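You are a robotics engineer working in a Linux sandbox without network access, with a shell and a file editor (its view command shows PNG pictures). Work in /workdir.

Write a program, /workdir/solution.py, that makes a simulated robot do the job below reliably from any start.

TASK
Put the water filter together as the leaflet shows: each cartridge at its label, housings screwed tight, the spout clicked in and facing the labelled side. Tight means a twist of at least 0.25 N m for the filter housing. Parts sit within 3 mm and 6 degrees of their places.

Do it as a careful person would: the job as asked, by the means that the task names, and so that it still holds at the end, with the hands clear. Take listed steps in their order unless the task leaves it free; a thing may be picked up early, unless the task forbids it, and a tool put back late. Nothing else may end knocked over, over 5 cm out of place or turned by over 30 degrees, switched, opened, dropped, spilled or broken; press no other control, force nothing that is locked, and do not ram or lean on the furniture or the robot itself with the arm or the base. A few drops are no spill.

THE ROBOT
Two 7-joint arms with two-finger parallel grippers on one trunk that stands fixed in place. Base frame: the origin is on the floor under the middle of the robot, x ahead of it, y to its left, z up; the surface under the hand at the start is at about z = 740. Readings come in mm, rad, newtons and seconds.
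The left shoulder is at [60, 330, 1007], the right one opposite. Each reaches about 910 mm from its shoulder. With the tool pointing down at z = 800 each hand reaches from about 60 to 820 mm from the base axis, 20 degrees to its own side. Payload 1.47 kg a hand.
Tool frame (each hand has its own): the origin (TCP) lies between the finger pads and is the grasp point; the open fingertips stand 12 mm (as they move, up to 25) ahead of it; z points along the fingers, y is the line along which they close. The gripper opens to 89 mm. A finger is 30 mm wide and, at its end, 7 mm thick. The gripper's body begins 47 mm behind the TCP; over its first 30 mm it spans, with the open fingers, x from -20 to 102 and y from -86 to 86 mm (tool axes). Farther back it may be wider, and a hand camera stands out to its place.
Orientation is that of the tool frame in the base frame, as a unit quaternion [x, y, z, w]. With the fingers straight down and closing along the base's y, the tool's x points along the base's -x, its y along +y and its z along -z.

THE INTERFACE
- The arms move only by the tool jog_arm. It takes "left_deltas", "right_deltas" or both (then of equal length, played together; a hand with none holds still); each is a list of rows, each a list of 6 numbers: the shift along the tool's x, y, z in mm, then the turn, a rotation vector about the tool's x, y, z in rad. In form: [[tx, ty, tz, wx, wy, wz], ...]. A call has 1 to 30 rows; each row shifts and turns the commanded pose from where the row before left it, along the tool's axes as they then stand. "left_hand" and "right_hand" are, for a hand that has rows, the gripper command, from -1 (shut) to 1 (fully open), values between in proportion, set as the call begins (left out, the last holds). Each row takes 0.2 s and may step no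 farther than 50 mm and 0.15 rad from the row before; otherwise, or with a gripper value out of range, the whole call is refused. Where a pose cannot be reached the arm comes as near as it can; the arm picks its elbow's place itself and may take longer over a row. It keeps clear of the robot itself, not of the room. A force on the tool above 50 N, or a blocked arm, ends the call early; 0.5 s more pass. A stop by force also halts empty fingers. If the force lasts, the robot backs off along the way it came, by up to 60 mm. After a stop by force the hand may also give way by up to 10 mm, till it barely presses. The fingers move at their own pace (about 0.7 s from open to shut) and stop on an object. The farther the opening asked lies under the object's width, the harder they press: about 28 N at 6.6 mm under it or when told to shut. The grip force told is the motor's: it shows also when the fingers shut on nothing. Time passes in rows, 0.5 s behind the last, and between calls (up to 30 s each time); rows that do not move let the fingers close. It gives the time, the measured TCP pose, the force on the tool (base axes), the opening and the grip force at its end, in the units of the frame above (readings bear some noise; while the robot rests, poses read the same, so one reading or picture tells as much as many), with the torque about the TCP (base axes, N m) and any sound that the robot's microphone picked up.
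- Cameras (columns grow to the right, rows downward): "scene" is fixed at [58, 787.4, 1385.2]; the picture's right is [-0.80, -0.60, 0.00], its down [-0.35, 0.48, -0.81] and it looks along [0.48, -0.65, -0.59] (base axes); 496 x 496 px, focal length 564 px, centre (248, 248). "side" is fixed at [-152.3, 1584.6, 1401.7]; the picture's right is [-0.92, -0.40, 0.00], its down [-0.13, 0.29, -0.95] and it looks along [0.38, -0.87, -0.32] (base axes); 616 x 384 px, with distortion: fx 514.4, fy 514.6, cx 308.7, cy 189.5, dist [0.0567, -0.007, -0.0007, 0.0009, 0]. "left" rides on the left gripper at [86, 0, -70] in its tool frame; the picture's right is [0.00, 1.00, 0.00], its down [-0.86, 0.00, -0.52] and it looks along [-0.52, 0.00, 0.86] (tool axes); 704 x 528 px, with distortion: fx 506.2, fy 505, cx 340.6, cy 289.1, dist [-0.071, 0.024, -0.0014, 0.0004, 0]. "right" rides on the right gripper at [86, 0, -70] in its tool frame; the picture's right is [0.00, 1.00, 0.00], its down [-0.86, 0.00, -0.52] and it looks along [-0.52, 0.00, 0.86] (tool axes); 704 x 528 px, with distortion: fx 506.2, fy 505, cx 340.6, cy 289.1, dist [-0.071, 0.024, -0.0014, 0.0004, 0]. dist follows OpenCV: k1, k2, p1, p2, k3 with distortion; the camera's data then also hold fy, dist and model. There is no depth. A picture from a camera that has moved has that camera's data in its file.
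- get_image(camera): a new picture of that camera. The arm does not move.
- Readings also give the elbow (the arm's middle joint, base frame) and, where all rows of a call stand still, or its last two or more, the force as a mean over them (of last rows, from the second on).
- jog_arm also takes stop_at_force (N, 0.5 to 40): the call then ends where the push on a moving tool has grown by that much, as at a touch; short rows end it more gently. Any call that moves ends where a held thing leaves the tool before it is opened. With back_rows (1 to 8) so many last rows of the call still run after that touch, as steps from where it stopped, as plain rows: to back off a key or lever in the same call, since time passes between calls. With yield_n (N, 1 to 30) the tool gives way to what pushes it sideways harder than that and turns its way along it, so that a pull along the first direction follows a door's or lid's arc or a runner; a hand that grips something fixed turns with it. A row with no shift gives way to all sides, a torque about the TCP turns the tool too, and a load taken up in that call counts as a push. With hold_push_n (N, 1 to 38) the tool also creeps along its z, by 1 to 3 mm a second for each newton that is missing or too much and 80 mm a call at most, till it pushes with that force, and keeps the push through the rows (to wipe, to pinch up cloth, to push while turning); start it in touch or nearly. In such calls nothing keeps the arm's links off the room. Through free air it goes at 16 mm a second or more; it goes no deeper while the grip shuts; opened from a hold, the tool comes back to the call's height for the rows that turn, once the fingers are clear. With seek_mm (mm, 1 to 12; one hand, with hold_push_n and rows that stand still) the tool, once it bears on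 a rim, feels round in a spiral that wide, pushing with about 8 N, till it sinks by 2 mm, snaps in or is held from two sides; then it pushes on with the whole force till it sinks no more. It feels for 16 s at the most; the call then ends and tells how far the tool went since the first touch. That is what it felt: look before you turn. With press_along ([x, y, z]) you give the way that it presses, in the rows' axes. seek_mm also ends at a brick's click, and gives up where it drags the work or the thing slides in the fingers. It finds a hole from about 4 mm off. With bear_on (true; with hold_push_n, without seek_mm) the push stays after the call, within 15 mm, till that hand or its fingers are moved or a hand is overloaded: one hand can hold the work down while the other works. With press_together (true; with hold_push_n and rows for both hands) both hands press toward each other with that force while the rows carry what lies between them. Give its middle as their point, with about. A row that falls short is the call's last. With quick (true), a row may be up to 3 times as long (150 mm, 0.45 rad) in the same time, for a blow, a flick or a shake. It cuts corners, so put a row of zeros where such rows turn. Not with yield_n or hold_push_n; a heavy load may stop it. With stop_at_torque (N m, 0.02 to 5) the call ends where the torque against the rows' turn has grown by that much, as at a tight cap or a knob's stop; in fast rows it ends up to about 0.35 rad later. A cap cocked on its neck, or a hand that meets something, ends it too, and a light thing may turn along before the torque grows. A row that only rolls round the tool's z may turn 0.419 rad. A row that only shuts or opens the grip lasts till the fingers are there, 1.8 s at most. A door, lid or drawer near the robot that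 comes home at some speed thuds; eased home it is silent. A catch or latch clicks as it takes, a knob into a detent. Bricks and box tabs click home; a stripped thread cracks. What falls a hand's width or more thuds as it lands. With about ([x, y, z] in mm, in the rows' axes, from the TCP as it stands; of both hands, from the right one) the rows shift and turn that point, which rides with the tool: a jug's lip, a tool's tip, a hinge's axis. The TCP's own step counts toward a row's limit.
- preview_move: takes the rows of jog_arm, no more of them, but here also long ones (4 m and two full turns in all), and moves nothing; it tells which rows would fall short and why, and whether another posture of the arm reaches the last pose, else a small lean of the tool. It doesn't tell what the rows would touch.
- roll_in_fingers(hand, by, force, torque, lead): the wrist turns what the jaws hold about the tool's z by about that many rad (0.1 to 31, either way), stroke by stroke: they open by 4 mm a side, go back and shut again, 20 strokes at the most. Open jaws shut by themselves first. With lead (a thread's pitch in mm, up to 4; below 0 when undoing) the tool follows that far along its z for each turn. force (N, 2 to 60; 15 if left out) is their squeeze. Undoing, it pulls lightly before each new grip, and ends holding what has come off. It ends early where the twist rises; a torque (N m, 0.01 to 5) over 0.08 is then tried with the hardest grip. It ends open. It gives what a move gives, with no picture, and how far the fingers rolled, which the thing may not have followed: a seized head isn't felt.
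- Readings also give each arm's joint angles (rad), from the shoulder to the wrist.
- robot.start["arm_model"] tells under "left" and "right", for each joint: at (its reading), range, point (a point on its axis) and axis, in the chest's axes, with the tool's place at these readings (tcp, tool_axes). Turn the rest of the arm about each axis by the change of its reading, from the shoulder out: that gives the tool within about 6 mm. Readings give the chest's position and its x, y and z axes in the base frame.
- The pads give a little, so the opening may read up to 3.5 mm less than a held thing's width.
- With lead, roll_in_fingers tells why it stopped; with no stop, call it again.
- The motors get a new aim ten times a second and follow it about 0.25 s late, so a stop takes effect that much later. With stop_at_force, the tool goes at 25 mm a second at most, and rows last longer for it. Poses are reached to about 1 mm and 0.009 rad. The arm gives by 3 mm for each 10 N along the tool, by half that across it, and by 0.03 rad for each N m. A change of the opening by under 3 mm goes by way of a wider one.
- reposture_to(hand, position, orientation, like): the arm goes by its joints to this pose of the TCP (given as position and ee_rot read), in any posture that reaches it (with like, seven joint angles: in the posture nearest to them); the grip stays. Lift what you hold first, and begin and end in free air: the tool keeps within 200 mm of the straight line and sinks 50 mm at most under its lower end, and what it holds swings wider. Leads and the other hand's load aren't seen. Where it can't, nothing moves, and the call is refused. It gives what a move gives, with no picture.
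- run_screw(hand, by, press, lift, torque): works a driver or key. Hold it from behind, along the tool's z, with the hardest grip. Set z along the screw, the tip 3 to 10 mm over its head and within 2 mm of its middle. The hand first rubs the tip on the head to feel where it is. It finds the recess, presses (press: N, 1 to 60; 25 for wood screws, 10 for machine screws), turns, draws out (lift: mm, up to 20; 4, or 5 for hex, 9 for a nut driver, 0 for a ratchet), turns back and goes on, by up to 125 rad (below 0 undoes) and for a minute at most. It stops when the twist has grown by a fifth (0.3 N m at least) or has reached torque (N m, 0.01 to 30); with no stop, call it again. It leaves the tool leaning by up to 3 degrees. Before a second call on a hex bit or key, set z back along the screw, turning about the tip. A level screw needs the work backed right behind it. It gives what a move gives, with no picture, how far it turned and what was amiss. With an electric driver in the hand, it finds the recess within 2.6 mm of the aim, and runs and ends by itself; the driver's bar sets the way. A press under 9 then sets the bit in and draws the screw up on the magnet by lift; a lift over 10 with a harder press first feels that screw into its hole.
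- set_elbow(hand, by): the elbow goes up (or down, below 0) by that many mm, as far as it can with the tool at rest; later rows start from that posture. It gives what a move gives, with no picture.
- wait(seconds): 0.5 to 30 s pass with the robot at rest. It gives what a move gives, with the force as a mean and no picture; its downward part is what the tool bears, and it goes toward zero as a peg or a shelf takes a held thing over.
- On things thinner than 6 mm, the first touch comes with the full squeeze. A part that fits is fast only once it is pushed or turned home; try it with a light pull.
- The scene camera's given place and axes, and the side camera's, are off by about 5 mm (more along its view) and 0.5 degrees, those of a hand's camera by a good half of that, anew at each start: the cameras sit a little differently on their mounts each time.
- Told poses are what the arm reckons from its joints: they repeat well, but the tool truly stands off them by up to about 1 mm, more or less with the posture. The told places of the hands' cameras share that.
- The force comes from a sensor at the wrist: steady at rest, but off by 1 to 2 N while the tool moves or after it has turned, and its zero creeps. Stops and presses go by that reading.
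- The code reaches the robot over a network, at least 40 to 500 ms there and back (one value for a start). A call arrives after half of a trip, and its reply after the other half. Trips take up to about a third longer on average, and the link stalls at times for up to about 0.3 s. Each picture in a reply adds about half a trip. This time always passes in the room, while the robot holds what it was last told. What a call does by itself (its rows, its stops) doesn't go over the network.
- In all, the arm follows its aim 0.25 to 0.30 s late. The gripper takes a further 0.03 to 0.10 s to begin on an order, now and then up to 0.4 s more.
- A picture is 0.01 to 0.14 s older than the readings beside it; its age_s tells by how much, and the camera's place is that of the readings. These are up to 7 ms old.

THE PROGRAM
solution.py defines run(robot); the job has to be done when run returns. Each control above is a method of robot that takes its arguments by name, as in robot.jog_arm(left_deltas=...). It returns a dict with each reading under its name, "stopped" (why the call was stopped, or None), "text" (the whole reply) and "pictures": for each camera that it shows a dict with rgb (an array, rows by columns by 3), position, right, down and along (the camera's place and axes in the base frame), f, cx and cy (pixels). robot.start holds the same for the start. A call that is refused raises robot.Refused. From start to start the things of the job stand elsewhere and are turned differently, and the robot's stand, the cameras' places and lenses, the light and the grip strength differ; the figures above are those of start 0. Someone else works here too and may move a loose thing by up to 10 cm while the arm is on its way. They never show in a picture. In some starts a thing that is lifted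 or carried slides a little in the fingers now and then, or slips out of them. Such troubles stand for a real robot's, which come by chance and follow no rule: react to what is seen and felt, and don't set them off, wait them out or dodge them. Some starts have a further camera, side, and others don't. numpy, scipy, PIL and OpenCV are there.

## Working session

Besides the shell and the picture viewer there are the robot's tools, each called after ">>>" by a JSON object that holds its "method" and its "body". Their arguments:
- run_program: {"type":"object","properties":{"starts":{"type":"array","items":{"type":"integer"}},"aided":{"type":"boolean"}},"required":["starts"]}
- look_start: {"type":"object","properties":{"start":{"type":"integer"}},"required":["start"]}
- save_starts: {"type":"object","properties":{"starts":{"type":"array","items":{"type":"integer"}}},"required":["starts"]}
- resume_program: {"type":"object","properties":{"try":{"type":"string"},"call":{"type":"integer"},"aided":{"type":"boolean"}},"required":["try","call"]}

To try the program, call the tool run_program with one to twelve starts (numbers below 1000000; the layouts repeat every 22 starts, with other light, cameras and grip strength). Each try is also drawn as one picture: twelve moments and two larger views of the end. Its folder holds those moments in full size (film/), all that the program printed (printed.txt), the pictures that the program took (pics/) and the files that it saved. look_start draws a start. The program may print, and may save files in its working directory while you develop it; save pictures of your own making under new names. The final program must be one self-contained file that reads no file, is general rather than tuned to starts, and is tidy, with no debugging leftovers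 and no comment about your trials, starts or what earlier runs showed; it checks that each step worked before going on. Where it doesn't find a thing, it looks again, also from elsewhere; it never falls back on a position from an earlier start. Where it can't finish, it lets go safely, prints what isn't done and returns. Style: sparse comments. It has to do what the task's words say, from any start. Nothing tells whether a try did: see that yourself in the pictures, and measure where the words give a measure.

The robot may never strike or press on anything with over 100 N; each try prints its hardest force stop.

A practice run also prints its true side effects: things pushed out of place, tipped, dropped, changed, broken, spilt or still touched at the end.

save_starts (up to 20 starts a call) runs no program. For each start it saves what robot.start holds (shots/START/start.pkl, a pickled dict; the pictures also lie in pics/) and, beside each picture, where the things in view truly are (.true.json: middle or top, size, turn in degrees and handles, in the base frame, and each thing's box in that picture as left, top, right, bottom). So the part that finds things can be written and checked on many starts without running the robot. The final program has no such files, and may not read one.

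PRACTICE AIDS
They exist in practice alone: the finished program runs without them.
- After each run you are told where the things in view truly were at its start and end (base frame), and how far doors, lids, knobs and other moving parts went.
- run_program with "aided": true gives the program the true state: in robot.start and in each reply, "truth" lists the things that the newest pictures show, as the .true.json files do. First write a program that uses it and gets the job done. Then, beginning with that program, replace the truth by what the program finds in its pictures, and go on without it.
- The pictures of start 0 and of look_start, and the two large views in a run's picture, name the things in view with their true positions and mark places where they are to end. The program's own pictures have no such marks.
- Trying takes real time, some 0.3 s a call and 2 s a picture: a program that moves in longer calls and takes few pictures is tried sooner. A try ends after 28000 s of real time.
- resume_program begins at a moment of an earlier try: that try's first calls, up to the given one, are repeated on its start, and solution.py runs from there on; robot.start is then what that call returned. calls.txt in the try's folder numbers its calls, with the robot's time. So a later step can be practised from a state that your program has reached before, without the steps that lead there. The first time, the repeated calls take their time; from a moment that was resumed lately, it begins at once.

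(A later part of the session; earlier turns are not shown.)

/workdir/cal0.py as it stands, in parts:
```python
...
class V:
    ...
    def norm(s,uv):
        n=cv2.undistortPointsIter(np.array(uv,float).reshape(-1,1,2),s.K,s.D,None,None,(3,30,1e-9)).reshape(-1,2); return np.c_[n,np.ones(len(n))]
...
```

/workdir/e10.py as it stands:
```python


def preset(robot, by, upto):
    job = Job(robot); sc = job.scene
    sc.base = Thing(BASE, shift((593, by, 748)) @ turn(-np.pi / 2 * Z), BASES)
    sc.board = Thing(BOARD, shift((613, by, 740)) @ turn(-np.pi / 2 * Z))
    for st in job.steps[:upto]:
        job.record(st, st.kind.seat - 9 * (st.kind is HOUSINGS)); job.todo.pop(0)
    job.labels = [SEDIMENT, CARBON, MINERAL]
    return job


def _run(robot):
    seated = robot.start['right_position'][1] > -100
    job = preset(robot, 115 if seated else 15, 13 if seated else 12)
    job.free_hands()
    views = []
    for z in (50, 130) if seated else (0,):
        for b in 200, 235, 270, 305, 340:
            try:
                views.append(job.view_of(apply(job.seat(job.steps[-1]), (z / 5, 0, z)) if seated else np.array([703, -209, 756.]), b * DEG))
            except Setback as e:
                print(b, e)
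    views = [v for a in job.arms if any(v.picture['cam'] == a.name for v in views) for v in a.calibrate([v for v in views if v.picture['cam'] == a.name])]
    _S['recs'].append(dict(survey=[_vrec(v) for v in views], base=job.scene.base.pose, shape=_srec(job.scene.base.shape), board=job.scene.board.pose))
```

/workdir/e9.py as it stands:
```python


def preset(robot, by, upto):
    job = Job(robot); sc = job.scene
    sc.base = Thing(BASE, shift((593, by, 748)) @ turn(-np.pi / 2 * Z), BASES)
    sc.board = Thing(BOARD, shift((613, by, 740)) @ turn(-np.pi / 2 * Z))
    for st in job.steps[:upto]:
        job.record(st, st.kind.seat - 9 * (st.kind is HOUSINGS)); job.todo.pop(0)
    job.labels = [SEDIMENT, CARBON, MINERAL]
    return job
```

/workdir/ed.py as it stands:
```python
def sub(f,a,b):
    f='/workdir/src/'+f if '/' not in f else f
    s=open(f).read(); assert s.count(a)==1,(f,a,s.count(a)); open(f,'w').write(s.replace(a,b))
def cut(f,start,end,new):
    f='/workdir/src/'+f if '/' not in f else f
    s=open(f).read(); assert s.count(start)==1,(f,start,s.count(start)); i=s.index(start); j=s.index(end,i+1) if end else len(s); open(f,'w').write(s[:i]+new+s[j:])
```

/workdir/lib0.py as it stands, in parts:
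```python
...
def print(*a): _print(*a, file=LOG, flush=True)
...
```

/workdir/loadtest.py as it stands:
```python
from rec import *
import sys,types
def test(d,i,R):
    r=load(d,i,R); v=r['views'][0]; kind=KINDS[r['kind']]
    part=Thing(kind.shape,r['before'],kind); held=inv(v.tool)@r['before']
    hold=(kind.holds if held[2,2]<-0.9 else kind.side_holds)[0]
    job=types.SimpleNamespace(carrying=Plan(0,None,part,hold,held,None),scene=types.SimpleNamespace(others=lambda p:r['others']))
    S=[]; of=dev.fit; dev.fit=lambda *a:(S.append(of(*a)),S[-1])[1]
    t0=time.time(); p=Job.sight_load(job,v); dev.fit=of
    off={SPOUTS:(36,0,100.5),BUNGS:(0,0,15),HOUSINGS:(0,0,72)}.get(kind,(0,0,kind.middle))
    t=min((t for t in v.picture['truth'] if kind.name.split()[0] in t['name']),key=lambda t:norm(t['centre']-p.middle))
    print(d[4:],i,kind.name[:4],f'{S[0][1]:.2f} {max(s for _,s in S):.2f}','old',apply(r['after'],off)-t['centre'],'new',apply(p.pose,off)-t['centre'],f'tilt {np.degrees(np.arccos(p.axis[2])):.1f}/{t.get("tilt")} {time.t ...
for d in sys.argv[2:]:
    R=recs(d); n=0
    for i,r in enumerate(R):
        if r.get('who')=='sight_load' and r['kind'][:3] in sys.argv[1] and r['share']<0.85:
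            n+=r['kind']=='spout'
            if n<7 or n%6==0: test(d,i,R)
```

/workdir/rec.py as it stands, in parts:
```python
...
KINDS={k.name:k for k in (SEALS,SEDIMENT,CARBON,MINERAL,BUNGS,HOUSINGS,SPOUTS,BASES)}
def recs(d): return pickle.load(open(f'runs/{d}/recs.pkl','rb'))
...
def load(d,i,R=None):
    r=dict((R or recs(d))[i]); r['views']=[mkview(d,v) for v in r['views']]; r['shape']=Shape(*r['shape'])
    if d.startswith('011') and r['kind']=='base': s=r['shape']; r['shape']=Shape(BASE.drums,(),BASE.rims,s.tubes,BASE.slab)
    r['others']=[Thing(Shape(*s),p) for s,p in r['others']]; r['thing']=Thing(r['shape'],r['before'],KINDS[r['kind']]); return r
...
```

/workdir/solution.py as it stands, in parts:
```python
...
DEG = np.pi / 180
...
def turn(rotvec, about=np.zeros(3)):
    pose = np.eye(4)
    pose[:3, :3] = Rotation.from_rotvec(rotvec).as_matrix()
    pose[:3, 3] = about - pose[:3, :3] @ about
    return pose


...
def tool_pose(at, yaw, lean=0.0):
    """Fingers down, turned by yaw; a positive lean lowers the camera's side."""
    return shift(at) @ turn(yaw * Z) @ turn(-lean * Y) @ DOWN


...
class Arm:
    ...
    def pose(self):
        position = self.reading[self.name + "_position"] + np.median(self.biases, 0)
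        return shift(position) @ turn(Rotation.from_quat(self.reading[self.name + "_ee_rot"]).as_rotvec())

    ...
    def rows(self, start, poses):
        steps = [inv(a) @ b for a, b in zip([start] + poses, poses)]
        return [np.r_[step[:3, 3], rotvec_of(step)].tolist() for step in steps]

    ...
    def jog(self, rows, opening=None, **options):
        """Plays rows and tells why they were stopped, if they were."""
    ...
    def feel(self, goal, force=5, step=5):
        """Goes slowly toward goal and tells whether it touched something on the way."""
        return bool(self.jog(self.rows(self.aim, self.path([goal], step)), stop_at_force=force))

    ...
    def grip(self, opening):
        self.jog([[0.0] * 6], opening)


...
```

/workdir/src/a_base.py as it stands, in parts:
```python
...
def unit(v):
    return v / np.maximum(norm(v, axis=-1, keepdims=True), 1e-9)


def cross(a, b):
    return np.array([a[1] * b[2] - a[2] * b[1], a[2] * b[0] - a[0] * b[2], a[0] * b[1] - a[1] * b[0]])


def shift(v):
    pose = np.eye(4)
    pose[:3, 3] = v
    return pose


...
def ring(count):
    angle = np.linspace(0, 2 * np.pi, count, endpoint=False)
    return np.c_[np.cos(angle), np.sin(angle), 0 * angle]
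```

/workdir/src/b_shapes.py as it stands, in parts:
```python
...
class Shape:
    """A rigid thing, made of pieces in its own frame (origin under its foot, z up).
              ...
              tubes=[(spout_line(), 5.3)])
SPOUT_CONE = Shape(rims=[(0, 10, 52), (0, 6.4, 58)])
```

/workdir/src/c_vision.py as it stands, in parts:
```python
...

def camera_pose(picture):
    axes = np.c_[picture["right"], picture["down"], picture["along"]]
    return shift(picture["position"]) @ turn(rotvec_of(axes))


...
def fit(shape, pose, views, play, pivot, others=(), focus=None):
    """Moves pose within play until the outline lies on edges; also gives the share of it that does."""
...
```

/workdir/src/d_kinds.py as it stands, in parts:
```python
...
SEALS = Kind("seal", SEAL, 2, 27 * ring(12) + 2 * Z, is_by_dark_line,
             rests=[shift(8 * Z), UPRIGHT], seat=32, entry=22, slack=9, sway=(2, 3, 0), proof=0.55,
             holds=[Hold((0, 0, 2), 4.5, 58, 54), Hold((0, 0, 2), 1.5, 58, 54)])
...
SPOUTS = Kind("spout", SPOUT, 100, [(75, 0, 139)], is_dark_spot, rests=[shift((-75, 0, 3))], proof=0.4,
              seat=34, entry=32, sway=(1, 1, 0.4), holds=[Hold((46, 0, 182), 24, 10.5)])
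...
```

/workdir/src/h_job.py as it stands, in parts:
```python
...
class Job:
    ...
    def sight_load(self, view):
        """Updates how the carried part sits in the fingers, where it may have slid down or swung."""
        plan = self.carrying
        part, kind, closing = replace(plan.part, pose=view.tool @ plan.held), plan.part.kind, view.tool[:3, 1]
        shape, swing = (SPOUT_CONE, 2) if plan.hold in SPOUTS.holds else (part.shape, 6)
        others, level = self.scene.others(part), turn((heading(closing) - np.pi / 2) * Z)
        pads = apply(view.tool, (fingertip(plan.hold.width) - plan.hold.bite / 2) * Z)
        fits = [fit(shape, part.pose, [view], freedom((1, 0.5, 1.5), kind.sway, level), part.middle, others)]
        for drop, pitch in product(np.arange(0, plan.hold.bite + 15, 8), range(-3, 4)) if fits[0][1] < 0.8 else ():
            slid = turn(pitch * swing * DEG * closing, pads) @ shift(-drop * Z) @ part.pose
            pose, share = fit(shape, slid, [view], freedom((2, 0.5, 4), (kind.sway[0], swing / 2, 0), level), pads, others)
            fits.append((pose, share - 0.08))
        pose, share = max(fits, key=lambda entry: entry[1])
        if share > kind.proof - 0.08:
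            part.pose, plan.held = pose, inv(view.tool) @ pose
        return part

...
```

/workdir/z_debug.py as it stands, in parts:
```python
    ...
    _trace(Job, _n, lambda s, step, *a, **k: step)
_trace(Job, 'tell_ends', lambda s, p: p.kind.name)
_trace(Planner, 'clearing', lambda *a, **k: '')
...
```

```bash
cd /workdir; cat > tmp/b.py <<'EOF'
from ed import *
sub('b_shapes.py','SPOUT_CONE = Shape(rims=[(0, 10, 52), (0, 6.4, 58)])\n','')
sub('c_vision.py','def camera_pose(','''class SpoutCone:
    """The rings of the spout's cone as the holding hand sees them; the chrome tube has no sure edges."""

    def outline(self, eye, spacing):
        spokes = ring(64)
        arcs = [(spokes[spokes @ unit(eye * (1, 1, 0)) > hidden], r, z) for r, z, hidden in ((10, 52, -0.7), (6.4, 58, 0))]
        return np.vstack([arc * r + z * Z for arc, r, z in arcs]), np.vstack([np.cross(Z, arc[0]) for arc in arcs])


def camera_pose(''')
sub('h_job.py','(SPOUT_CONE, 2)','(SpoutCone(), 2)')
EOF
./py tmp/b.py; ./py loadtest.py spo 015_start0 012_start5 015_start2; cat > tmp/a.py <<'EOF'
from rec import *
for d in '015_start0','015_start2','015_start14':
    R=recs(d); seen=set()
    for i,r in enumerate(R):
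        if r.get('who')=='sight_load' and r['kind'] not in seen:
            seen.add(r['kind']); r=load(d,i,R); k=KINDS[r['kind']]
            if k in (SEALS,SPOUTS): continue
            out=[]
            for dz in 0,3,5,8,12,20:
                p,s=fit(k.shape,shift(dz*Z)@r['after'],r['views'],r['play'],r['thing'].middle,r['others']); out.append(f"{s:.2f}({(p-r['after'])[2,3]:.0f},{norm((p-r['after'])[:2,3]):.1f})")
            print(d[4:],k.name[:4],*out)
EOF
./py tmp/a.py
```

```text
start0 131 spou 0.72 0.76 old [-2.7  0.5 -2.2] new [-2.8  0.4 -2.3] tilt 0.6/2 1.0s
start0 133 spou 0.78 0.79 old [-2.7  0.1 -6.3] new [-1.6  0.3 -3. ] tilt 0.4/2 1.0s
start0 135 spou 0.70 0.95 old [-2.8  0.4 -6.7] new [ -0.4   0.4 -37.4] tilt 2.2/1 0.9s
start5 150 spou 0.33 0.79 old [-3.3 -0.2 -4. ] new [-2.5  0.  -1.4] tilt 2.1/1 1.2s
start5 152 spou 0.71 0.79 old [-5.1 -0.5 -5.3] new [-3.   0.1 -4.3] tilt 0.3/2 1.0s
start2 121 spou 0.29 0.72 old [ -5.5   0.5 -11.3] new [ -0.9   0.8 -33.5] tilt 3.6/2 1.0s
start2 123 spou 0.40 0.81 old [ -5.5   0.8 -11.1] new [ -1.9   0.8 -41.9] tilt 1.8/1 1.0s
start2 125 spou 0.42 0.90 old [ -6.6   0.2 -11.4] new [-2.7  0.3 -8.9] tilt 2.4/1 1.0s
start2 127 spou 0.35 0.84 old [ -7.4  -0.  -11.4] new [-4.1 -0.  -8.2] tilt 4.0/1 1.3s
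start2 129 spou 0.44 0.86 old [ -7.1   0.6 -11.7] new [-3.8  0.6 -8.5] tilt 3.5/0 1.2s
start2 131 spou 0.28 0.80 old [ -7.6   0.5 -12.2] new [-4.3  0.5 -9.4] tilt 3.6/0 1.2s
start2 143 spou 0.47 0.70 old [ -8.2  -0.1 -14.9] new [ -4.5   0.1 -47.1] tilt 2.0/1 1.0s
start2 155 spou 0.33 0.84 old [ -7.2   0.7 -14.7] new [ -4.7   0.6 -11.3] tilt 3.1/1 1.0s
start2 167 spou 0.54 0.75 old [ -7.7   0.2 -15. ] new [ -4.8   0.2 -13.5] tilt 2.2/1 0.9s
start0 sedi 0.85(-0,0.1) 0.71(3,0.5) 0.80(5,0.4) 0.73(8,0.2) 0.64(12,0.3) 0.60(20,0.3)
start0 carb 0.63(1,0.1) 0.64(2,0.1) 0.45(5,0.1) 0.76(8,0.0) 0.38(12,0.2) 0.36(20,0.3)
start0 mine 0.93(-0,0.0) 0.90(4,0.9) 0.96(5,0.4) 0.82(7,0.5) 0.65(12,0.4) 0.59(20,0.4)
start0 bung 0.84(-0,0.1) 0.69(1,0.7) 0.27(5,0.3) 0.16(7,0.4) 0.28(12,0.2) 0.05(20,0.1)
start0 hous 0.62(0,0.1) 0.57(3,0.1) 0.55(5,0.3) 0.49(8,0.4) 0.54(13,0.9) 0.56(20,0.1)
start2 sedi 0.89(-0,0.2) 0.68(3,0.4) 0.78(5,0.6) 0.80(8,0.5) 0.66(12,0.5) 0.63(20,0.6)
start2 carb 1.00(-0,0.0) 0.98(2,0.8) 0.94(5,0.4) 0.97(7,0.4) 0.71(12,0.5) 0.69(20,0.4)
start2 mine 0.93(-0,0.1) 0.91(4,1.0) 0.92(5,0.5) 0.85(7,0.4) 0.63(12,0.7) 0.61(20,0.6)
start2 bung 0.79(-0,0.1) 0.52(1,0.7) 0.37(4,0.3) 0.16(8,0.2) 0.26(12,0.2) 0.16(19,0.3)
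start2 hous 0.72(-0,0.0) 0.64(2,0.8) 0.57(5,0.1) 0.54(7,0.4) 0.51(12,0.3) 0.53(21,0.6)
start14 sedi 0.18(-0,0.0) 0.14(2,0.0) 0.13(5,0.2) 0.14(8,0.2) 0.22(12,0.6) 0.29(20,0.0)
start14 carb 0.98(-0,0.0) 0.85(2,0.7) 0.94(5,0.3) 0.84(7,0.5) 0.63(12,0.5) 0.61(20,0.3)
start14 mine 0.99(0,0.1) 0.97(2,0.8) 0.92(6,0.4) 0.96(7,0.4) 0.65(12,0.3) 0.68(20,0.3)
start14 bung 0.87(-0,0.1) 0.70(1,0.7) 0.32(5,0.2) 0.16(8,0.1) 0.22(12,0.1) 0.12(20,0.0)
```

```bash
cd /workdir; cat e9.py > e10.py; cat >> e10.py <<'EOF'


def _run(robot):
    job = preset(robot, 115, 12); arm = job.arms[1]
    def tell(what):
        T = robot.get_image(camera='right')['truth']
        print(what, arm.reading['stopped'] and 'STOP', 'F', arm.reading['right_contact_force'], 'M', arm.reading['right_moment'], 'z', round(arm.pose[2, 3], 1), [l for l in arm.reading['text'].split('\n') if 'heard' in l],
              *[(t['centre'], t['yaw'], t.get('tilt')) for t in T if 'spout' in t['name'] or 'base' in t['name']])
    take = tool_pose((546, -9.6, 964), np.pi, -6 * DEG); foot = np.array([593, -9.6, 782.])
    arm.feel(take); arm.grip(0); tell('grip')
    for a in 10, 30:
        arm.jog(arm.rows(arm.aim, [turn(a * DEG * t * Z, foot) @ arm.aim for t in np.linspace(0.1, 1, 10)]), stop_at_force=8); tell(f'turn {a}')
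    for f in 5, 10, 20:
        p = arm.aim
        s = arm.feel(shift(15 * Z) @ arm.aim, f, 1); tell(f'pull {f}')
        if not s: break
        arm.feel(p, 4, 1.5)
    for f in 2.5, 4, 6, 10:
        arm.feel(shift(-20 * Z) @ arm.aim, f, 0.7); tell(f'push {f}')
    arm.grip(28); tell('open')
EOF
./mk e10.py; sed -i 's/tell_ends/examine/' z_debug.py solution.py
```

```text
Traceback (most recent call last):
  File "/workdir/solution.py", line 1727, in <module>
    _trace(Job, 'tell_ends', lambda s, p: p.kind.name)
    ~~~~~~^^^^^^^^^^^^^^^^^^^^^^^^^^^^^^^^^^^^^^^^^^^^
  File "/workdir/solution.py", line 1632, in _trace
    f = getattr(cls, name)
AttributeError: type object 'Job' has no attribute 'tell_ends'
```

>>> {"method": "resume_program", "body": {"try": "015_start0", "call": 413, "aided": true}}

```text
start 0: the program ran to its end; ended at 1058 s after 25 calls; force stops 0; side effects: none; picture: runs/018_start0/film.png
truly, at the start (base frame, mm): housing seal middle [718.0, 215.0, 758.0], turned -90.0 degrees; sediment cartridge middle [581.0, 413.0, 800.0], turned -54.0 degrees; cartridge bung middle [735.0, 326.0, 763.0], turned 127.0 degrees; housing seal middle [718.0, 115.0, 758.0], turned -90.0 degrees; carbon cartridge middle [378.0, 422.0, 760.0], turned 89.0 degrees; cartridge bung middle [440.0, 507.0, 755.0], turned -57.0 degrees; housing seal middle [718.0, 15.0, 758.0], turned -90.0 degrees; mineral cartridge middle [538.0, 333.0, 800.0], turned -113.0 degrees; cartridge bung middle [672.0, 412.0, 763.0], turned -19.0 degrees; filter housing middle [380.0, -70.0, 770.0], turned 90.0 degrees; filter housing middle [557.0, -215.0, 820.0], turned -130.0 degrees; filter housing middle [616.0, -103.0, 820.0], turned 83.0 degrees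; filter spout middle [710.0, -198.0, 852.0], turned -160.0 degrees; filter base middle [593.0, 115.0, 783.0], turned -90.0 degrees; prep board middle [613.0, 115.0, 757.0], turned -90.0 degrees
truly, at the end (base frame, mm): housing seal middle [593.0, 225.0, 783.0], turned 160.0 degrees; sediment cartridge middle [593.0, 225.0, 851.0], turned -114.0 degrees; carbon cartridge middle [593.0, 141.0, 851.0], turned 60.0 degrees; mineral cartridge middle [593.0, 56.0, 851.0], turned -173.0 degrees; filter housing middle [593.0, 55.0, 857.0], turned -16.0 degrees; filter housing middle [593.0, 140.0, 857.0], turned -169.0 degrees; filter housing middle [593.0, 225.0, 857.0], turned 148.0 degrees; filter spout middle [565.0, -33.0, 883.0], turned -50.0 degrees; filter base middle [593.0, 115.0, 783.0], turned -90.0 degrees; prep board middle [613.0, 115.0, 757.0], turned -90.0 degrees; leaflet middle [883.0, 115.0, 873.0], turned -90.0 degrees
grip None F [0.7, 1.2, 0.2] M [-0.06, 0.02, 0.08] z 964.5 [] ([557.0, -10.0, 883.0], -90.0, 0) ([593.0, 115.0, 783.0], -90.0, 0)
turn 10 None F [-0.1, 5.3, 0.1] M [0.23, 0.06, -0.75] z 964.4 [] ([557.0, -14.0, 883.0], -83.0, 0) ([593.0, 115.0, 783.0], -90.0, 0)
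turn 30 None F [1.5, 1.2, -0.4] M [0.01, -0.01, 0.02] z 964.1 [] ([565.0, -33.0, 883.0], -51.0, 0) ([593.0, 115.0, 783.0], -90.0, 0)
pull 5 STOP F [1.1, 2.2, -0.2] M [-0.05, -0.01, 0.02] z 964.4 [] ([565.0, -33.0, 883.0], -51.0, 0) ([593.0, 115.0, 783.0], -90.0, 0)
pull 10 STOP F [0.3, 0.1, 0.3] M [0.02, 0.01, 0.01] z 964.2 [] ([565.0, -33.0, 883.0], -50.0, 0) ([593.0, 115.0, 783.0], -90.0, 0)
pull 20 None F [-0.2, 0.1, -0.7] M [-0.02, -0.02, -0.01] z 978.9 ['heard: pop'] ([564.0, -33.0, 898.0], -50.0, 0) ([593.0, 115.0, 783.0], -90.0, 0)
push 2.5 STOP F [0.1, 0.0, 0.6] M [0.05, -0.06, 0.02] z 965.1 [] ([565.0, -33.0, 884.0], -50.0, 0) ([593.0, 115.0, 783.0], -90.0, 0)
push 4 STOP F [0.3, -0.2, 0.1] M [0.06, 0.02, 0.0] z 964.2 ['heard: snap'] ([565.0, -33.0, 883.0], -50.0, 0) ([593.0, 115.0, 783.0], -90.0, 0)
push 6 STOP F [0.2, 0.3, 1.2] M [0.09, -0.2, 0.04] z 964.2 [] ([565.0, -33.0, 883.0], -50.0, 0) ([593.0, 115.0, 783.0], -90.0, 0)
push 10 STOP F [0.1, 0.3, 1.2] M [0.08, -0.14, 0.06] z 964.1 [] ([565.0, -33.0, 883.0], -50.0, 0) ([593.0, 115.0, 783.0], -90.0, 0)
open None F [0.1, 0.1, -0.1] M [-0.02, 0.02, 0.01] z 964.0 [] ([565.0, -33.0, 883.0], -50.0, 0) ([593.0, 115.0, 783.0], -90.0, 0)
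t 1057 cpu 1 calls 25 wall 202
```

```bash
cd /workdir && ls && wc -l src/*.py && cat mk && cat src/a_base.py src/b_shapes.py
```

```text
bench.py
bench2.py
cal0.py
dev.py
dry.py
e1.py
e10.py
e2.py
e3.py
e4.py
e5.py
e6.py
e7.py
e8.py
e9.py
ed.py
findtest.py
kin.py
lg
lib0.py
loadtest.py
meas.py
mk
montage.py
pics
py
rec.py
runs
setup.py
shots
solution.py
src
start0
sv.py
tmp
truth.py
z_debug.py
z_over.py
   65 src/a_base.py
  120 src/b_shapes.py
  259 src/c_vision.py
  164 src/d_kinds.py
  268 src/e_arm.py
  139 src/f_scene.py
  174 src/g_plan.py
  392 src/h_job.py
 1581 total
#!/bin/bash
cd /workdir
if [ "$1" = final ]; then cat src/[a-h]_*.py > solution.py; else cat src/[a-h]_*.py z_debug.py $1 > solution.py; fi
python3 -c "import ast;ast.parse(open('solution.py').read())" && python3 solution.py
"""Assembles the water filter: seals, cartridges, bungs, housings, spout. Lengths are in mm."""
from collections import namedtuple
from dataclasses import dataclass, replace
from functools import cache, cached_property
from itertools import cycle, product

import cv2
import numpy as np
from numpy.linalg import inv, norm
from scipy.ndimage import gaussian_filter1d, maximum_filter1d
from scipy.spatial.distance import cdist
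from scipy.spatial.transform import Rotation

X, Y, Z = np.eye(3)
DEG = np.pi / 180
HANDS = ("left", "right")


class Setback(Exception):
    """A step did not work out and may be tried again."""


def unit(v):
    return v / np.maximum(norm(v, axis=-1, keepdims=True), 1e-9)


def cross(a, b):
    return np.array([a[1] * b[2] - a[2] * b[1], a[2] * b[0] - a[0] * b[2], a[0] * b[1] - a[1] * b[0]])


def shift(v):
    pose = np.eye(4)
    pose[:3, 3] = v
    return pose


def turn(rotvec, about=np.zeros(3)):
    pose = np.eye(4)
    pose[:3, :3] = Rotation.from_rotvec(rotvec).as_matrix()
    pose[:3, 3] = about - pose[:3, :3] @ about
    return pose


def apply(pose, points):
    return np.asarray(points) @ pose[:3, :3].T + pose[:3, 3]


def rotvec_of(pose):
    return Rotation.from_matrix(pose[:3, :3]).as_rotvec()


def heading(v):
    return np.arctan2(v[1], v[0])


def lattice(*axes):
    return np.stack(np.meshgrid(*axes, indexing="ij"), -1).reshape(-1, len(axes)).astype(float)


@cache
def ring(count):
    angle = np.linspace(0, 2 * np.pi, count, endpoint=False)
    return np.c_[np.cos(angle), np.sin(angle), 0 * angle]


# ---------------------------------------------------------------- shapes


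class Shape:
    """A rigid thing, made of pieces in its own frame (origin under its foot, z up).

    drums and sleeves (see-through) are (x, radius, low, high), rims are (x, radius, height),
    tubes are (centre line, radius), and a slab is (half length, half width, height).
    """

    def __init__(self, drums=(), sleeves=(), rims=(), tubes=(), slab=None):
        self.drums, self.sleeves, self.rims = list(drums), list(sleeves), list(rims)
        self.tubes, self.slab = list(tubes), slab

    def joined(self, other, x, z):
        def moved(pieces):
            return [(p[0] + x, p[1], *np.add(p[2:], z)) for p in pieces]

        tubes = [(line + (x, 0, z), r) for line, r in other.tubes]
        return Shape(self.drums + moved(other.drums), self.sleeves + moved(other.sleeves),
                     self.rims + moved(other.rims), self.tubes + tubes, self.slab)

    def outline(self, eye, spacing):
        """Points and tangents of the edges that show from eye."""
        points, tangents = [], []

        def add_line(a, b):
            count = max(2, int(norm(b - a) / spacing))
            points.append(a + np.outer(np.arange(0.5, count) / count, b - a))
            tangents.append(np.tile(unit(b - a), (count, 1)))

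        rims = list(self.rims)
        for x, r, low, high in self.drums + self.sleeves:
            towards = (eye - x * X) * (1, 1, 0)
            cos = r / max(norm(towards), 1e-6)
            for side in (1, -1) if cos < 0.9 else ():
                edge = x * X + r * unit(cos * towards + side * np.sqrt(1 - cos**2) * np.cross(Z, towards))
                add_line(edge + low * Z, edge + high * Z)
        for x, r, low, high in self.drums:
            rims += [(x, r, low), (x, r, high)]
        for x, r, z in rims:
            spokes = ring(max(10, int(2 * np.pi * r / spacing)))
            points.append(spokes * r + (x, 0, z))
            tangents.append(np.cross(Z, spokes))
        for line, r in self.tubes:
            along = unit(np.gradient(line, axis=0))[::int(spacing)]
            line = line[::int(spacing)]
            across = r * unit(np.cross(along, line - eye))
            points += [line + across, line - across]
            tangents += [along, along]
        if self.slab:
            corners = np.array([(1, 1, 1), (-1, 1, 1), (-1, -1, 1), (1, -1, 1)]) * self.slab - 0.7 * Z
            for i in range(4):
                add_line(corners[i - 1], corners[i])
        points, tangents = np.vstack(points), np.vstack(tangents)
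        shown = ~self.hides(points, eye)
        return points[shown], tangents[shown]

    def hides(self, points, eye, grow=-0.2):
        hidden = np.zeros(len(points), bool)
        ray = eye - points + 1e-6
        for x, r, low, high in self.drums:
            start = points[:, :2] - (x, 0)
            ends = (np.array([[low - grow], [high + grow]]) - points[:, 2]) / ray[:, 2]
            first, last = ends.min(0).clip(0, 1), ends.max(0).clip(0, 1)
            t = (-(start * ray[:, :2]).sum(1) / (ray[:, :2] ** 2).sum(1)).clip(first, last)
            hidden |= (last > first) & (norm(start + t[:, None] * ray[:, :2], axis=1) < r + grow)
        return hidden

    def distance(self, points):
        """Signed distance of points from the surface; all that lies under a tube counts as taken."""
        def outside(*excess):
            return np.sqrt(sum(np.maximum(e, 0) ** 2 for e in excess)) + np.minimum(np.max(excess, 0), 0)

        (px, py, pz), found = points.T, []
        if self.drums:
            x, r, low, high = np.transpose(self.drums + self.sleeves)[..., None]
            found.append(outside(np.hypot(px - x, py) - r, np.maximum(low - pz, pz - high)).min(0))
        for line, r in self.tubes:
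            x, y, z = line[::10].T[..., None]
            found.append(np.sqrt(((px - x) ** 2 + (py - y) ** 2 + np.maximum(pz - z, 0) ** 2).min(0)) - r)
        if self.slab:
            found.append(outside(abs(px) - self.slab[0], abs(py) - self.slab[1], pz - self.slab[2]))
        return np.min(found, 0)

    @cached_property
    def pieces(self):
        """Surface points, in groups that are each about convex."""
        turned = [np.vstack([ring(16) * r + (x, 0, z) for z in np.linspace(low, high, 2 + int((high - low) / 25))])
                  for x, r, low, high in self.drums + self.sleeves]
        if self.slab:
            turned.append(lattice(np.linspace(-1, 1, 13), np.linspace(-1, 1, 5), [1]) * self.slab)
        return turned + [np.vstack([line[i:i + 11:10] + r * d for d in (X, -X, Y, -Y, Z, -Z)])
                         for line, r in self.tubes for i in range(0, len(line), 10)]

    @cached_property
    def skin(self):
        return np.vstack(self.pieces)


def spout_line():
    bend = np.linspace(0, np.pi, 118)
    return np.vstack([np.outer(np.arange(58, 158), Z),
                      np.c_[37.5 * (1 - np.cos(bend)), 0 * bend, 158 + 37.5 * np.sin(bend)],
                      np.outer(np.arange(157, 146, -1), Z) + 75 * X])


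BOSSES, SOCKET = (-110, -25, 60), 125
BOARD = Shape(slab=(430, 160, 8))
BASE = Shape(drums=[(x, *drum) for x in BOSSES for drum in ((25, 32, 36), (24, 36, 50), (8, 50, 65))]
             + [(SOCKET, 11.8, 32, 55.7)], rims=[(x, r, 69) for x in BOSSES for r in (4, 5.9)], slab=(154.6, 47.8, 30.5))
SEAL = Shape(tubes=[(27 * ring(170) + 2 * Z, 2)])
CARTRIDGE = Shape(drums=[(0, 20.55, 0.3, 104.7)], rims=[(0, 9.4, 0), (0, 9.4, 105)])
BUNG = Shape(drums=[(0, 7.7, 1, 12), (0, 16.9, 12, 16), (0, 6.9, 16, 29.2)], rims=[(0, 6.2, 30)])
HOUSING = Shape(drums=[(0, 29.2, 0, 18), (0, 29.1, 121, 141)], sleeves=[(0, 28.3, 18, 121)])
HOUSING_CLOSE_UP = Shape(HOUSING.drums, HOUSING.sleeves, rims=[(0, 25.8, 0), (0, 29.1, 137), (0, 24, 144)])
SPOUT = Shape(drums=[(0, 6, 0, 22), (0, 10, 22, 52), (75, 6.5, 134, 146)], rims=[(0, 6.4, 58)],
              tubes=[(spout_line(), 5.3)])
```

```bash
cd /workdir && cat src/c_vision.py
```

```text
# ---------------------------------------------------------------- vision

OPEN = 88.8


def fingertip(opening):
    """How far the fingertips stand ahead of the TCP; they swing on 55 mm links."""
    return np.sqrt(55**2 - (35.5 - (OPEN - opening) / 2) ** 2) - 30


@cache
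def finger_points(opening):
    """Points on the finger at +y, in the tool frame."""
    sections = ((0, 8), (6, 9), (14, 10), (22, 13), (32, 15), (44, 24), (60, 40))
    return np.vstack([lattice(np.linspace(-15.5, 15.5, 5), (opening / 2, opening / 2 + thick),
                              [fingertip(opening) - back]) for back, thick in sections])


class Fingers:
    """The outline of the open fingers in the hand's own camera."""

    LINES = (((-10, 44.4, 11), (11, 44.4, 11)), ((-14.8, 44.4, 4), (-15.9, 44.4, -10)),
             ((16, 50.8, 9), (16, 50.8, -4)), ((16, 51.7, -9), (16, 51.8, -20)),
             ((14.2, 47.2, 11.2), (14.2, 50, 11.2)))

    def outline(self, eye, spacing):
        lines = [np.multiply(line, (1, side, 1)) for line in self.LINES for side in (1, -1)]
        return (np.vstack([np.linspace(a, b, 8) for a, b in lines]),
                np.repeat([unit(b - a) for a, b in lines], 8, axis=0))


class SpoutCone:
    """The rings of the spout's cone as the holding hand sees them; the chrome tube has no sure edges."""

    def outline(self, eye, spacing):
        spokes = ring(64)
        arcs = [(spokes[spokes @ unit(eye * (1, 1, 0)) > hidden], r, z) for r, z, hidden in ((10, 52, -0.7), (6.4, 58, 0))]
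        return np.vstack([arc * r + z * Z for arc, r, z in arcs]), np.vstack([np.cross(Z, arc[0]) for arc in arcs])


def camera_pose(picture):
    axes = np.c_[picture["right"], picture["down"], picture["along"]]
    return shift(picture["position"]) @ turn(rotvec_of(axes))


class View:
    """A picture of a hand camera, with the poses of the camera and its tool."""

    def __init__(self, picture, pose, tool, opening=None, white=None):
        self.picture, self.pose, self.tool, self.eye = picture, pose, tool, pose[:3, 3]
        self.focal = np.array([picture["f"], picture.get("fy", picture["f"])])
        self.centre = np.array([picture["cx"], picture["cy"]])
        self.lens = picture.get("dist", np.zeros(5))
        self.rgb = picture["rgb"].astype(np.float32)
        if white is not None:
            self.white = white
        self.open = np.zeros(self.rgb.shape[:2], np.uint8)
        self.open[5:-5, 5:-5] = 1
        for side in () if opening is None else (1, -1):
            finger = self.project(apply(tool, finger_points(opening) * (1, side, 1)))
            hull = cv2.convexHull(finger.astype(np.int32))
            cv2.fillConvexPoly(self.open, hull, 0)
            cv2.polylines(self.open, [hull], True, 0, 9)

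    def project(self, points):
        local = (points - self.eye) @ self.pose[:3, :3]
        x, y = np.moveaxis((local[..., :2] / local[..., 2:].clip(1)).clip(-1.5, 1.5), -1, 0)
        k1, k2, p1, p2, k3 = self.lens
        r2 = x * x + y * y
        radial = 1 + r2 * (k1 + r2 * (k2 + r2 * k3)) + 2 * p1 * y + 2 * p2 * x
        return np.stack([x * radial + p2 * r2, y * radial + p1 * r2], -1) * self.focal + self.centre

    def index(self, pixels):
        rows, columns = self.open.shape
        pixels = np.rint(pixels).astype(int)
        return pixels[..., 1].clip(0, rows - 1), pixels[..., 0].clip(0, columns - 1)

    def unhidden(self, points, things):
        shown = np.ones(len(points), bool)
        for thing in things:
            back = inv(thing.pose)
            shown &= ~thing.shape.hides(apply(back, points), apply(back, self.eye), 1)
        return shown

    def trace(self, shape, pose, spacing, others=()):
        """The shape's visible edge points, with their pixels and their normals in the picture."""
        points, tangents = shape.outline(apply(inv(pose), self.eye), spacing)
        points, tangents = apply(pose, points), tangents @ pose[:3, :3].T
        shown = self.unhidden(points, others)
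        points, tangents = points[shown], tangents[shown]
        pixels = self.project(points)
        return points, pixels, unit(self.project(points + 0.1 * tangents) - pixels)[:, ::-1] * (1, -1)

    def exposure(self, thing, others):
        """The share of a thing's outline that is in sight."""
        pixels = self.trace(thing.shape, thing.pose, 4, others)[1]
        return self.open[self.index(pixels)].sum() / len(self.trace(thing.shape, thing.pose, 4)[1])

    def cover(self, things):
        """A mask of the pixels that these things take up."""
        mask = np.zeros_like(self.open)
        for thing in things:
            for piece in thing.shape.pieces:
                cv2.fillConvexPoly(mask, cv2.convexHull(self.project(apply(thing.pose, piece)).astype(np.int32)), 1)
        return cv2.dilate(mask, np.ones((5, 5)))

    @cached_property
    def tones(self):
        red, green, blue = cv2.split(np.log(cv2.GaussianBlur(self.rgb, (0, 0), 1.3) + 4))
        return np.dstack([red - green, blue - green, green])

    @cached_property
    def brightest(self):
        tones = self.tones[::4, ::4][self.rgb[::4, ::4].max(2) < 250]
        return np.median(tones[tones[:, 2] >= np.percentile(tones[:, 2], 85)], 0)

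    @cached_property
    def white(self):
        return self.brightest[:2]

    @cached_property
    def colour(self):
        """Logs of red/green, of blue/green and of brightness, each against white."""
        return self.tones - np.float32([*self.white, self.brightest[2]])

    @cached_property
    def slopes(self):
        """Colour gradients at a fine and at a coarse scale."""
        image = np.log(self.rgb + 25)
        return [[cv2.Sobel(cv2.GaussianBlur(image, (0, 0), blur), -1, *d, scale=1 / 8) for d in ((1, 0), (0, 1))]
                for blur in (0.9, 3.5)]

    @cached_property
    def grain(self):
        return max(float(np.median(norm(self.slopes[0][0], axis=2))), 0.003)

    @cached_property
    def edge_maps(self):
        """For eight directions, how surely a sharp edge lies near each pixel."""
        (gx, gy), (wide_x, wide_y) = self.slopes
        maps = []
        for c, s, _ in ring(16)[:8].astype(np.float32):
            edge = (norm(c * gx + s * gy, axis=2) - 1.5 * norm(c * gy - s * gx, axis=2)
                    - 0.7 * norm(c * wide_x + s * wide_y, axis=2))
            edge = cv2.blur(edge.clip(0), (3, 3))
            edge = edge**2 / (edge**2 + (1.5 * self.grain) ** 2)
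            maps.append(cv2.blur(cv2.dilate(edge, np.ones((3, 3))), (5, 5)))
        return np.array(maps)

    @cached_property
    def busy(self):
        """A mask of the pixels that have an edge nearby."""
        return self.open * cv2.dilate(self.open * (self.edge_maps.max(0) > 0.4), np.ones((81, 81)))

    def edge_profiles(self, pixels, normals, offsets):
        """The strength of edges that cross each normal, at the given offsets along it."""
        at = (pixels[:, None] + normals[:, None] * offsets[:, None]).astype(np.float32)
        sideways = (normals[:, None, ::-1] * (1.5, -1.5)).astype(np.float32)
        gx, gy = (sum(cv2.remap(g, at + k * sideways, None, cv2.INTER_CUBIC) for k in (-1, 0, 1)) / 3
                  for g in self.slopes[0])
        c, s = normals.T[:, :, None, None]
        strength = norm(c * gx + s * gy, axis=2) - 1.5 * norm(c * gy - s * gx, axis=2)
        return strength.clip(0) / self.grain * self.open[self.index(at)]


def freedom(shifts, turns=(0, 0, 0), frame=np.eye(4)):
    """Twists that span the given play (mm, degrees) along and about the axes of frame."""
    twists = np.diag(np.r_[shifts, np.multiply(turns, DEG)]) @ np.kron(np.eye(2), frame[:3, :3].T)
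    return twists[twists.any(1)]


def fit(shape, pose, views, play, pivot, others=(), focus=None):
    """Moves pose within play until the outline lies on edges; also gives the share of it that does."""
    rng = np.random.default_rng(0)
    start, state, share = pose, np.zeros(len(play)), 0.0
    for scope in (1, 0.25, 0, 0):
        traces = []
        for view in views:
            points, pixels, normals = view.trace(shape, pose, 2, others)
            shown = view.open[view.index(pixels)] > 0
            moves = play[:, None, :3] + np.cross(play[:, None, 3:], points - pivot - state @ play[:, :3])
            gains = 100 * ((view.project(points + 0.01 * moves) - pixels) * normals).sum(2).T
            if shown.any():
                traces.append((view, points[shown], pixels[shown], normals[shown], gains[shown]))
        if sum(len(t[1]) for t in traces) < 20:
            return pose, 0.0
        points, gains = np.vstack([t[1] for t in traces]), np.vstack([t[4] for t in traces])
        span = int(min(70, 4 + 1.5 * scope * norm(gains, axis=1).max()))
        offsets = np.arange(-span, span + 0.25, 0.5)
        strength = np.vstack([t[0].edge_profiles(t[2], t[3], offsets) for t in traces])
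        peaks = np.where(strength >= maximum_filter1d(strength, 7), strength, 0)
        peaks = (peaks - 1.5).clip(0) / (peaks + 3)
        peaks[:, [0, -1]] = 0
        rows = np.arange(len(points))
        weight = np.ones(len(points)) if focus is None else np.where(norm((points - focus)[:, :2], axis=1) < 35, 1, 0.2)

        steps, reach = np.zeros((1, len(play))), 0.6 * scope * np.median(norm(gains, axis=1))
        while reach > 0.6:
            blur = max(1.5, 0.3 * reach)
            near = gaussian_filter1d(maximum_filter1d(peaks, int(blur) | 1), blur)
            spread = np.linalg.cholesky(inv(gains.T @ gains * len(play) / len(gains) / reach**2 + np.eye(len(play))))
            tries = np.vstack([steps, rng.choice(steps, 1500) + rng.normal(size=(1500, len(play))) @ spread.T * 1.5])
            at = np.rint(2 * (tries @ gains.T + span)).astype(int).clip(0, len(offsets) - 1)
            steps = tries[np.argsort(near[rows, at] @ weight / (1 + 0.02 * ((state + tries) ** 2).sum(1)))[-12:]]
            reach *= 0.6
        step = steps[-1]

        at = np.argmax(peaks * np.exp(-((offsets - (gains @ step)[:, None]) / 2) ** 2), 1).clip(1, len(offsets) - 2)
        before, top, after = (strength[rows, at + k] for k in (-1, 0, 1))
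        seen = offsets[at] + (0.25 * (after - before) / (2 * top - before - after).clip(1e-6)).clip(-0.25, 0.25)
        for _ in range(5):
            trust = 0.3 * weight * peaks[rows, at] / (1 + ((seen - gains @ step) / 1.5) ** 2) ** 2
            step = np.linalg.solve((gains.T * trust) @ gains + 4 * np.eye(len(play)), gains.T @ (trust * seen) - 4 * state)
        share = np.average((abs(seen - gains @ step) < 1.5) & (peaks[rows, at] > 0.15), weights=weight)
        state = state + step
        twist = state @ play
        pose = shift(twist[:3]) @ turn(twist[3:], pivot) @ start
    return pose, share


def scan(kind, rests, views, low, high, floor, known):
    """Scored poses, best first, at which a part of this kind may rest between two corners of the table."""
    pitch, tile = 4, 15
    xs, ys = (np.arange(low[i], high[i], pitch) for i in (0, 1))
    places = lattice(xs, ys, [0])
    places[:, 2] = floor(places)
    places = places.reshape(len(xs), len(ys), 3)
    tints = [kind.tint(*cv2.split(view.colour)) * (view.busy > view.cover(known)) * 1.0 for view in views]

    @cache
    def tinted_at(height):
        spots = [view.index(view.project(places + height * Z)) for view in views]
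        return (sum(tint[at] for tint, at in zip(tints, spots))
                / (0.2 + sum(view.open[at] for view, at in zip(views, spots))))

    found = []
    for rest in rests:
        tinted = np.mean([np.roll(tinted_at(round(z)), (-round(x / pitch), -round(y / pitch)), (0, 1))
                          for x, y, z in apply(rest, kind.core)], 0)
        for i, j in product(range(0, len(xs), tile), range(0, len(ys), tile)):
            window = np.s_[i:i + tile, j:j + tile]
            likely = tinted[window] > 0.3
            if not likely.any():
                continue
            here = places[window][likely]
            pose, moves = shift(here.mean(0)) @ rest, here - here.mean(0)
            edged, shown = 0, 0.3
            for view in views:
                if view.open[view.index(view.project(apply(pose, kind.core)))].any():
                    points, _, normals = view.trace(kind.shape, pose, 8)
                    way = np.rint(heading(normals.T) * 8 / np.pi).astype(int) % 8
                    at = view.index(view.project(points + moves[:, None]))
                    edged = edged + (view.edge_maps[(way, *at)] * view.open[at]).mean(1)
                    shown = shown + view.open[at].mean(1)
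            score = edged / shown * np.sqrt(tinted[window][likely])
            found.append((score.max(), shift(here[score.argmax()]) @ rest))
    return sorted(found, key=lambda f: -f[0])
```

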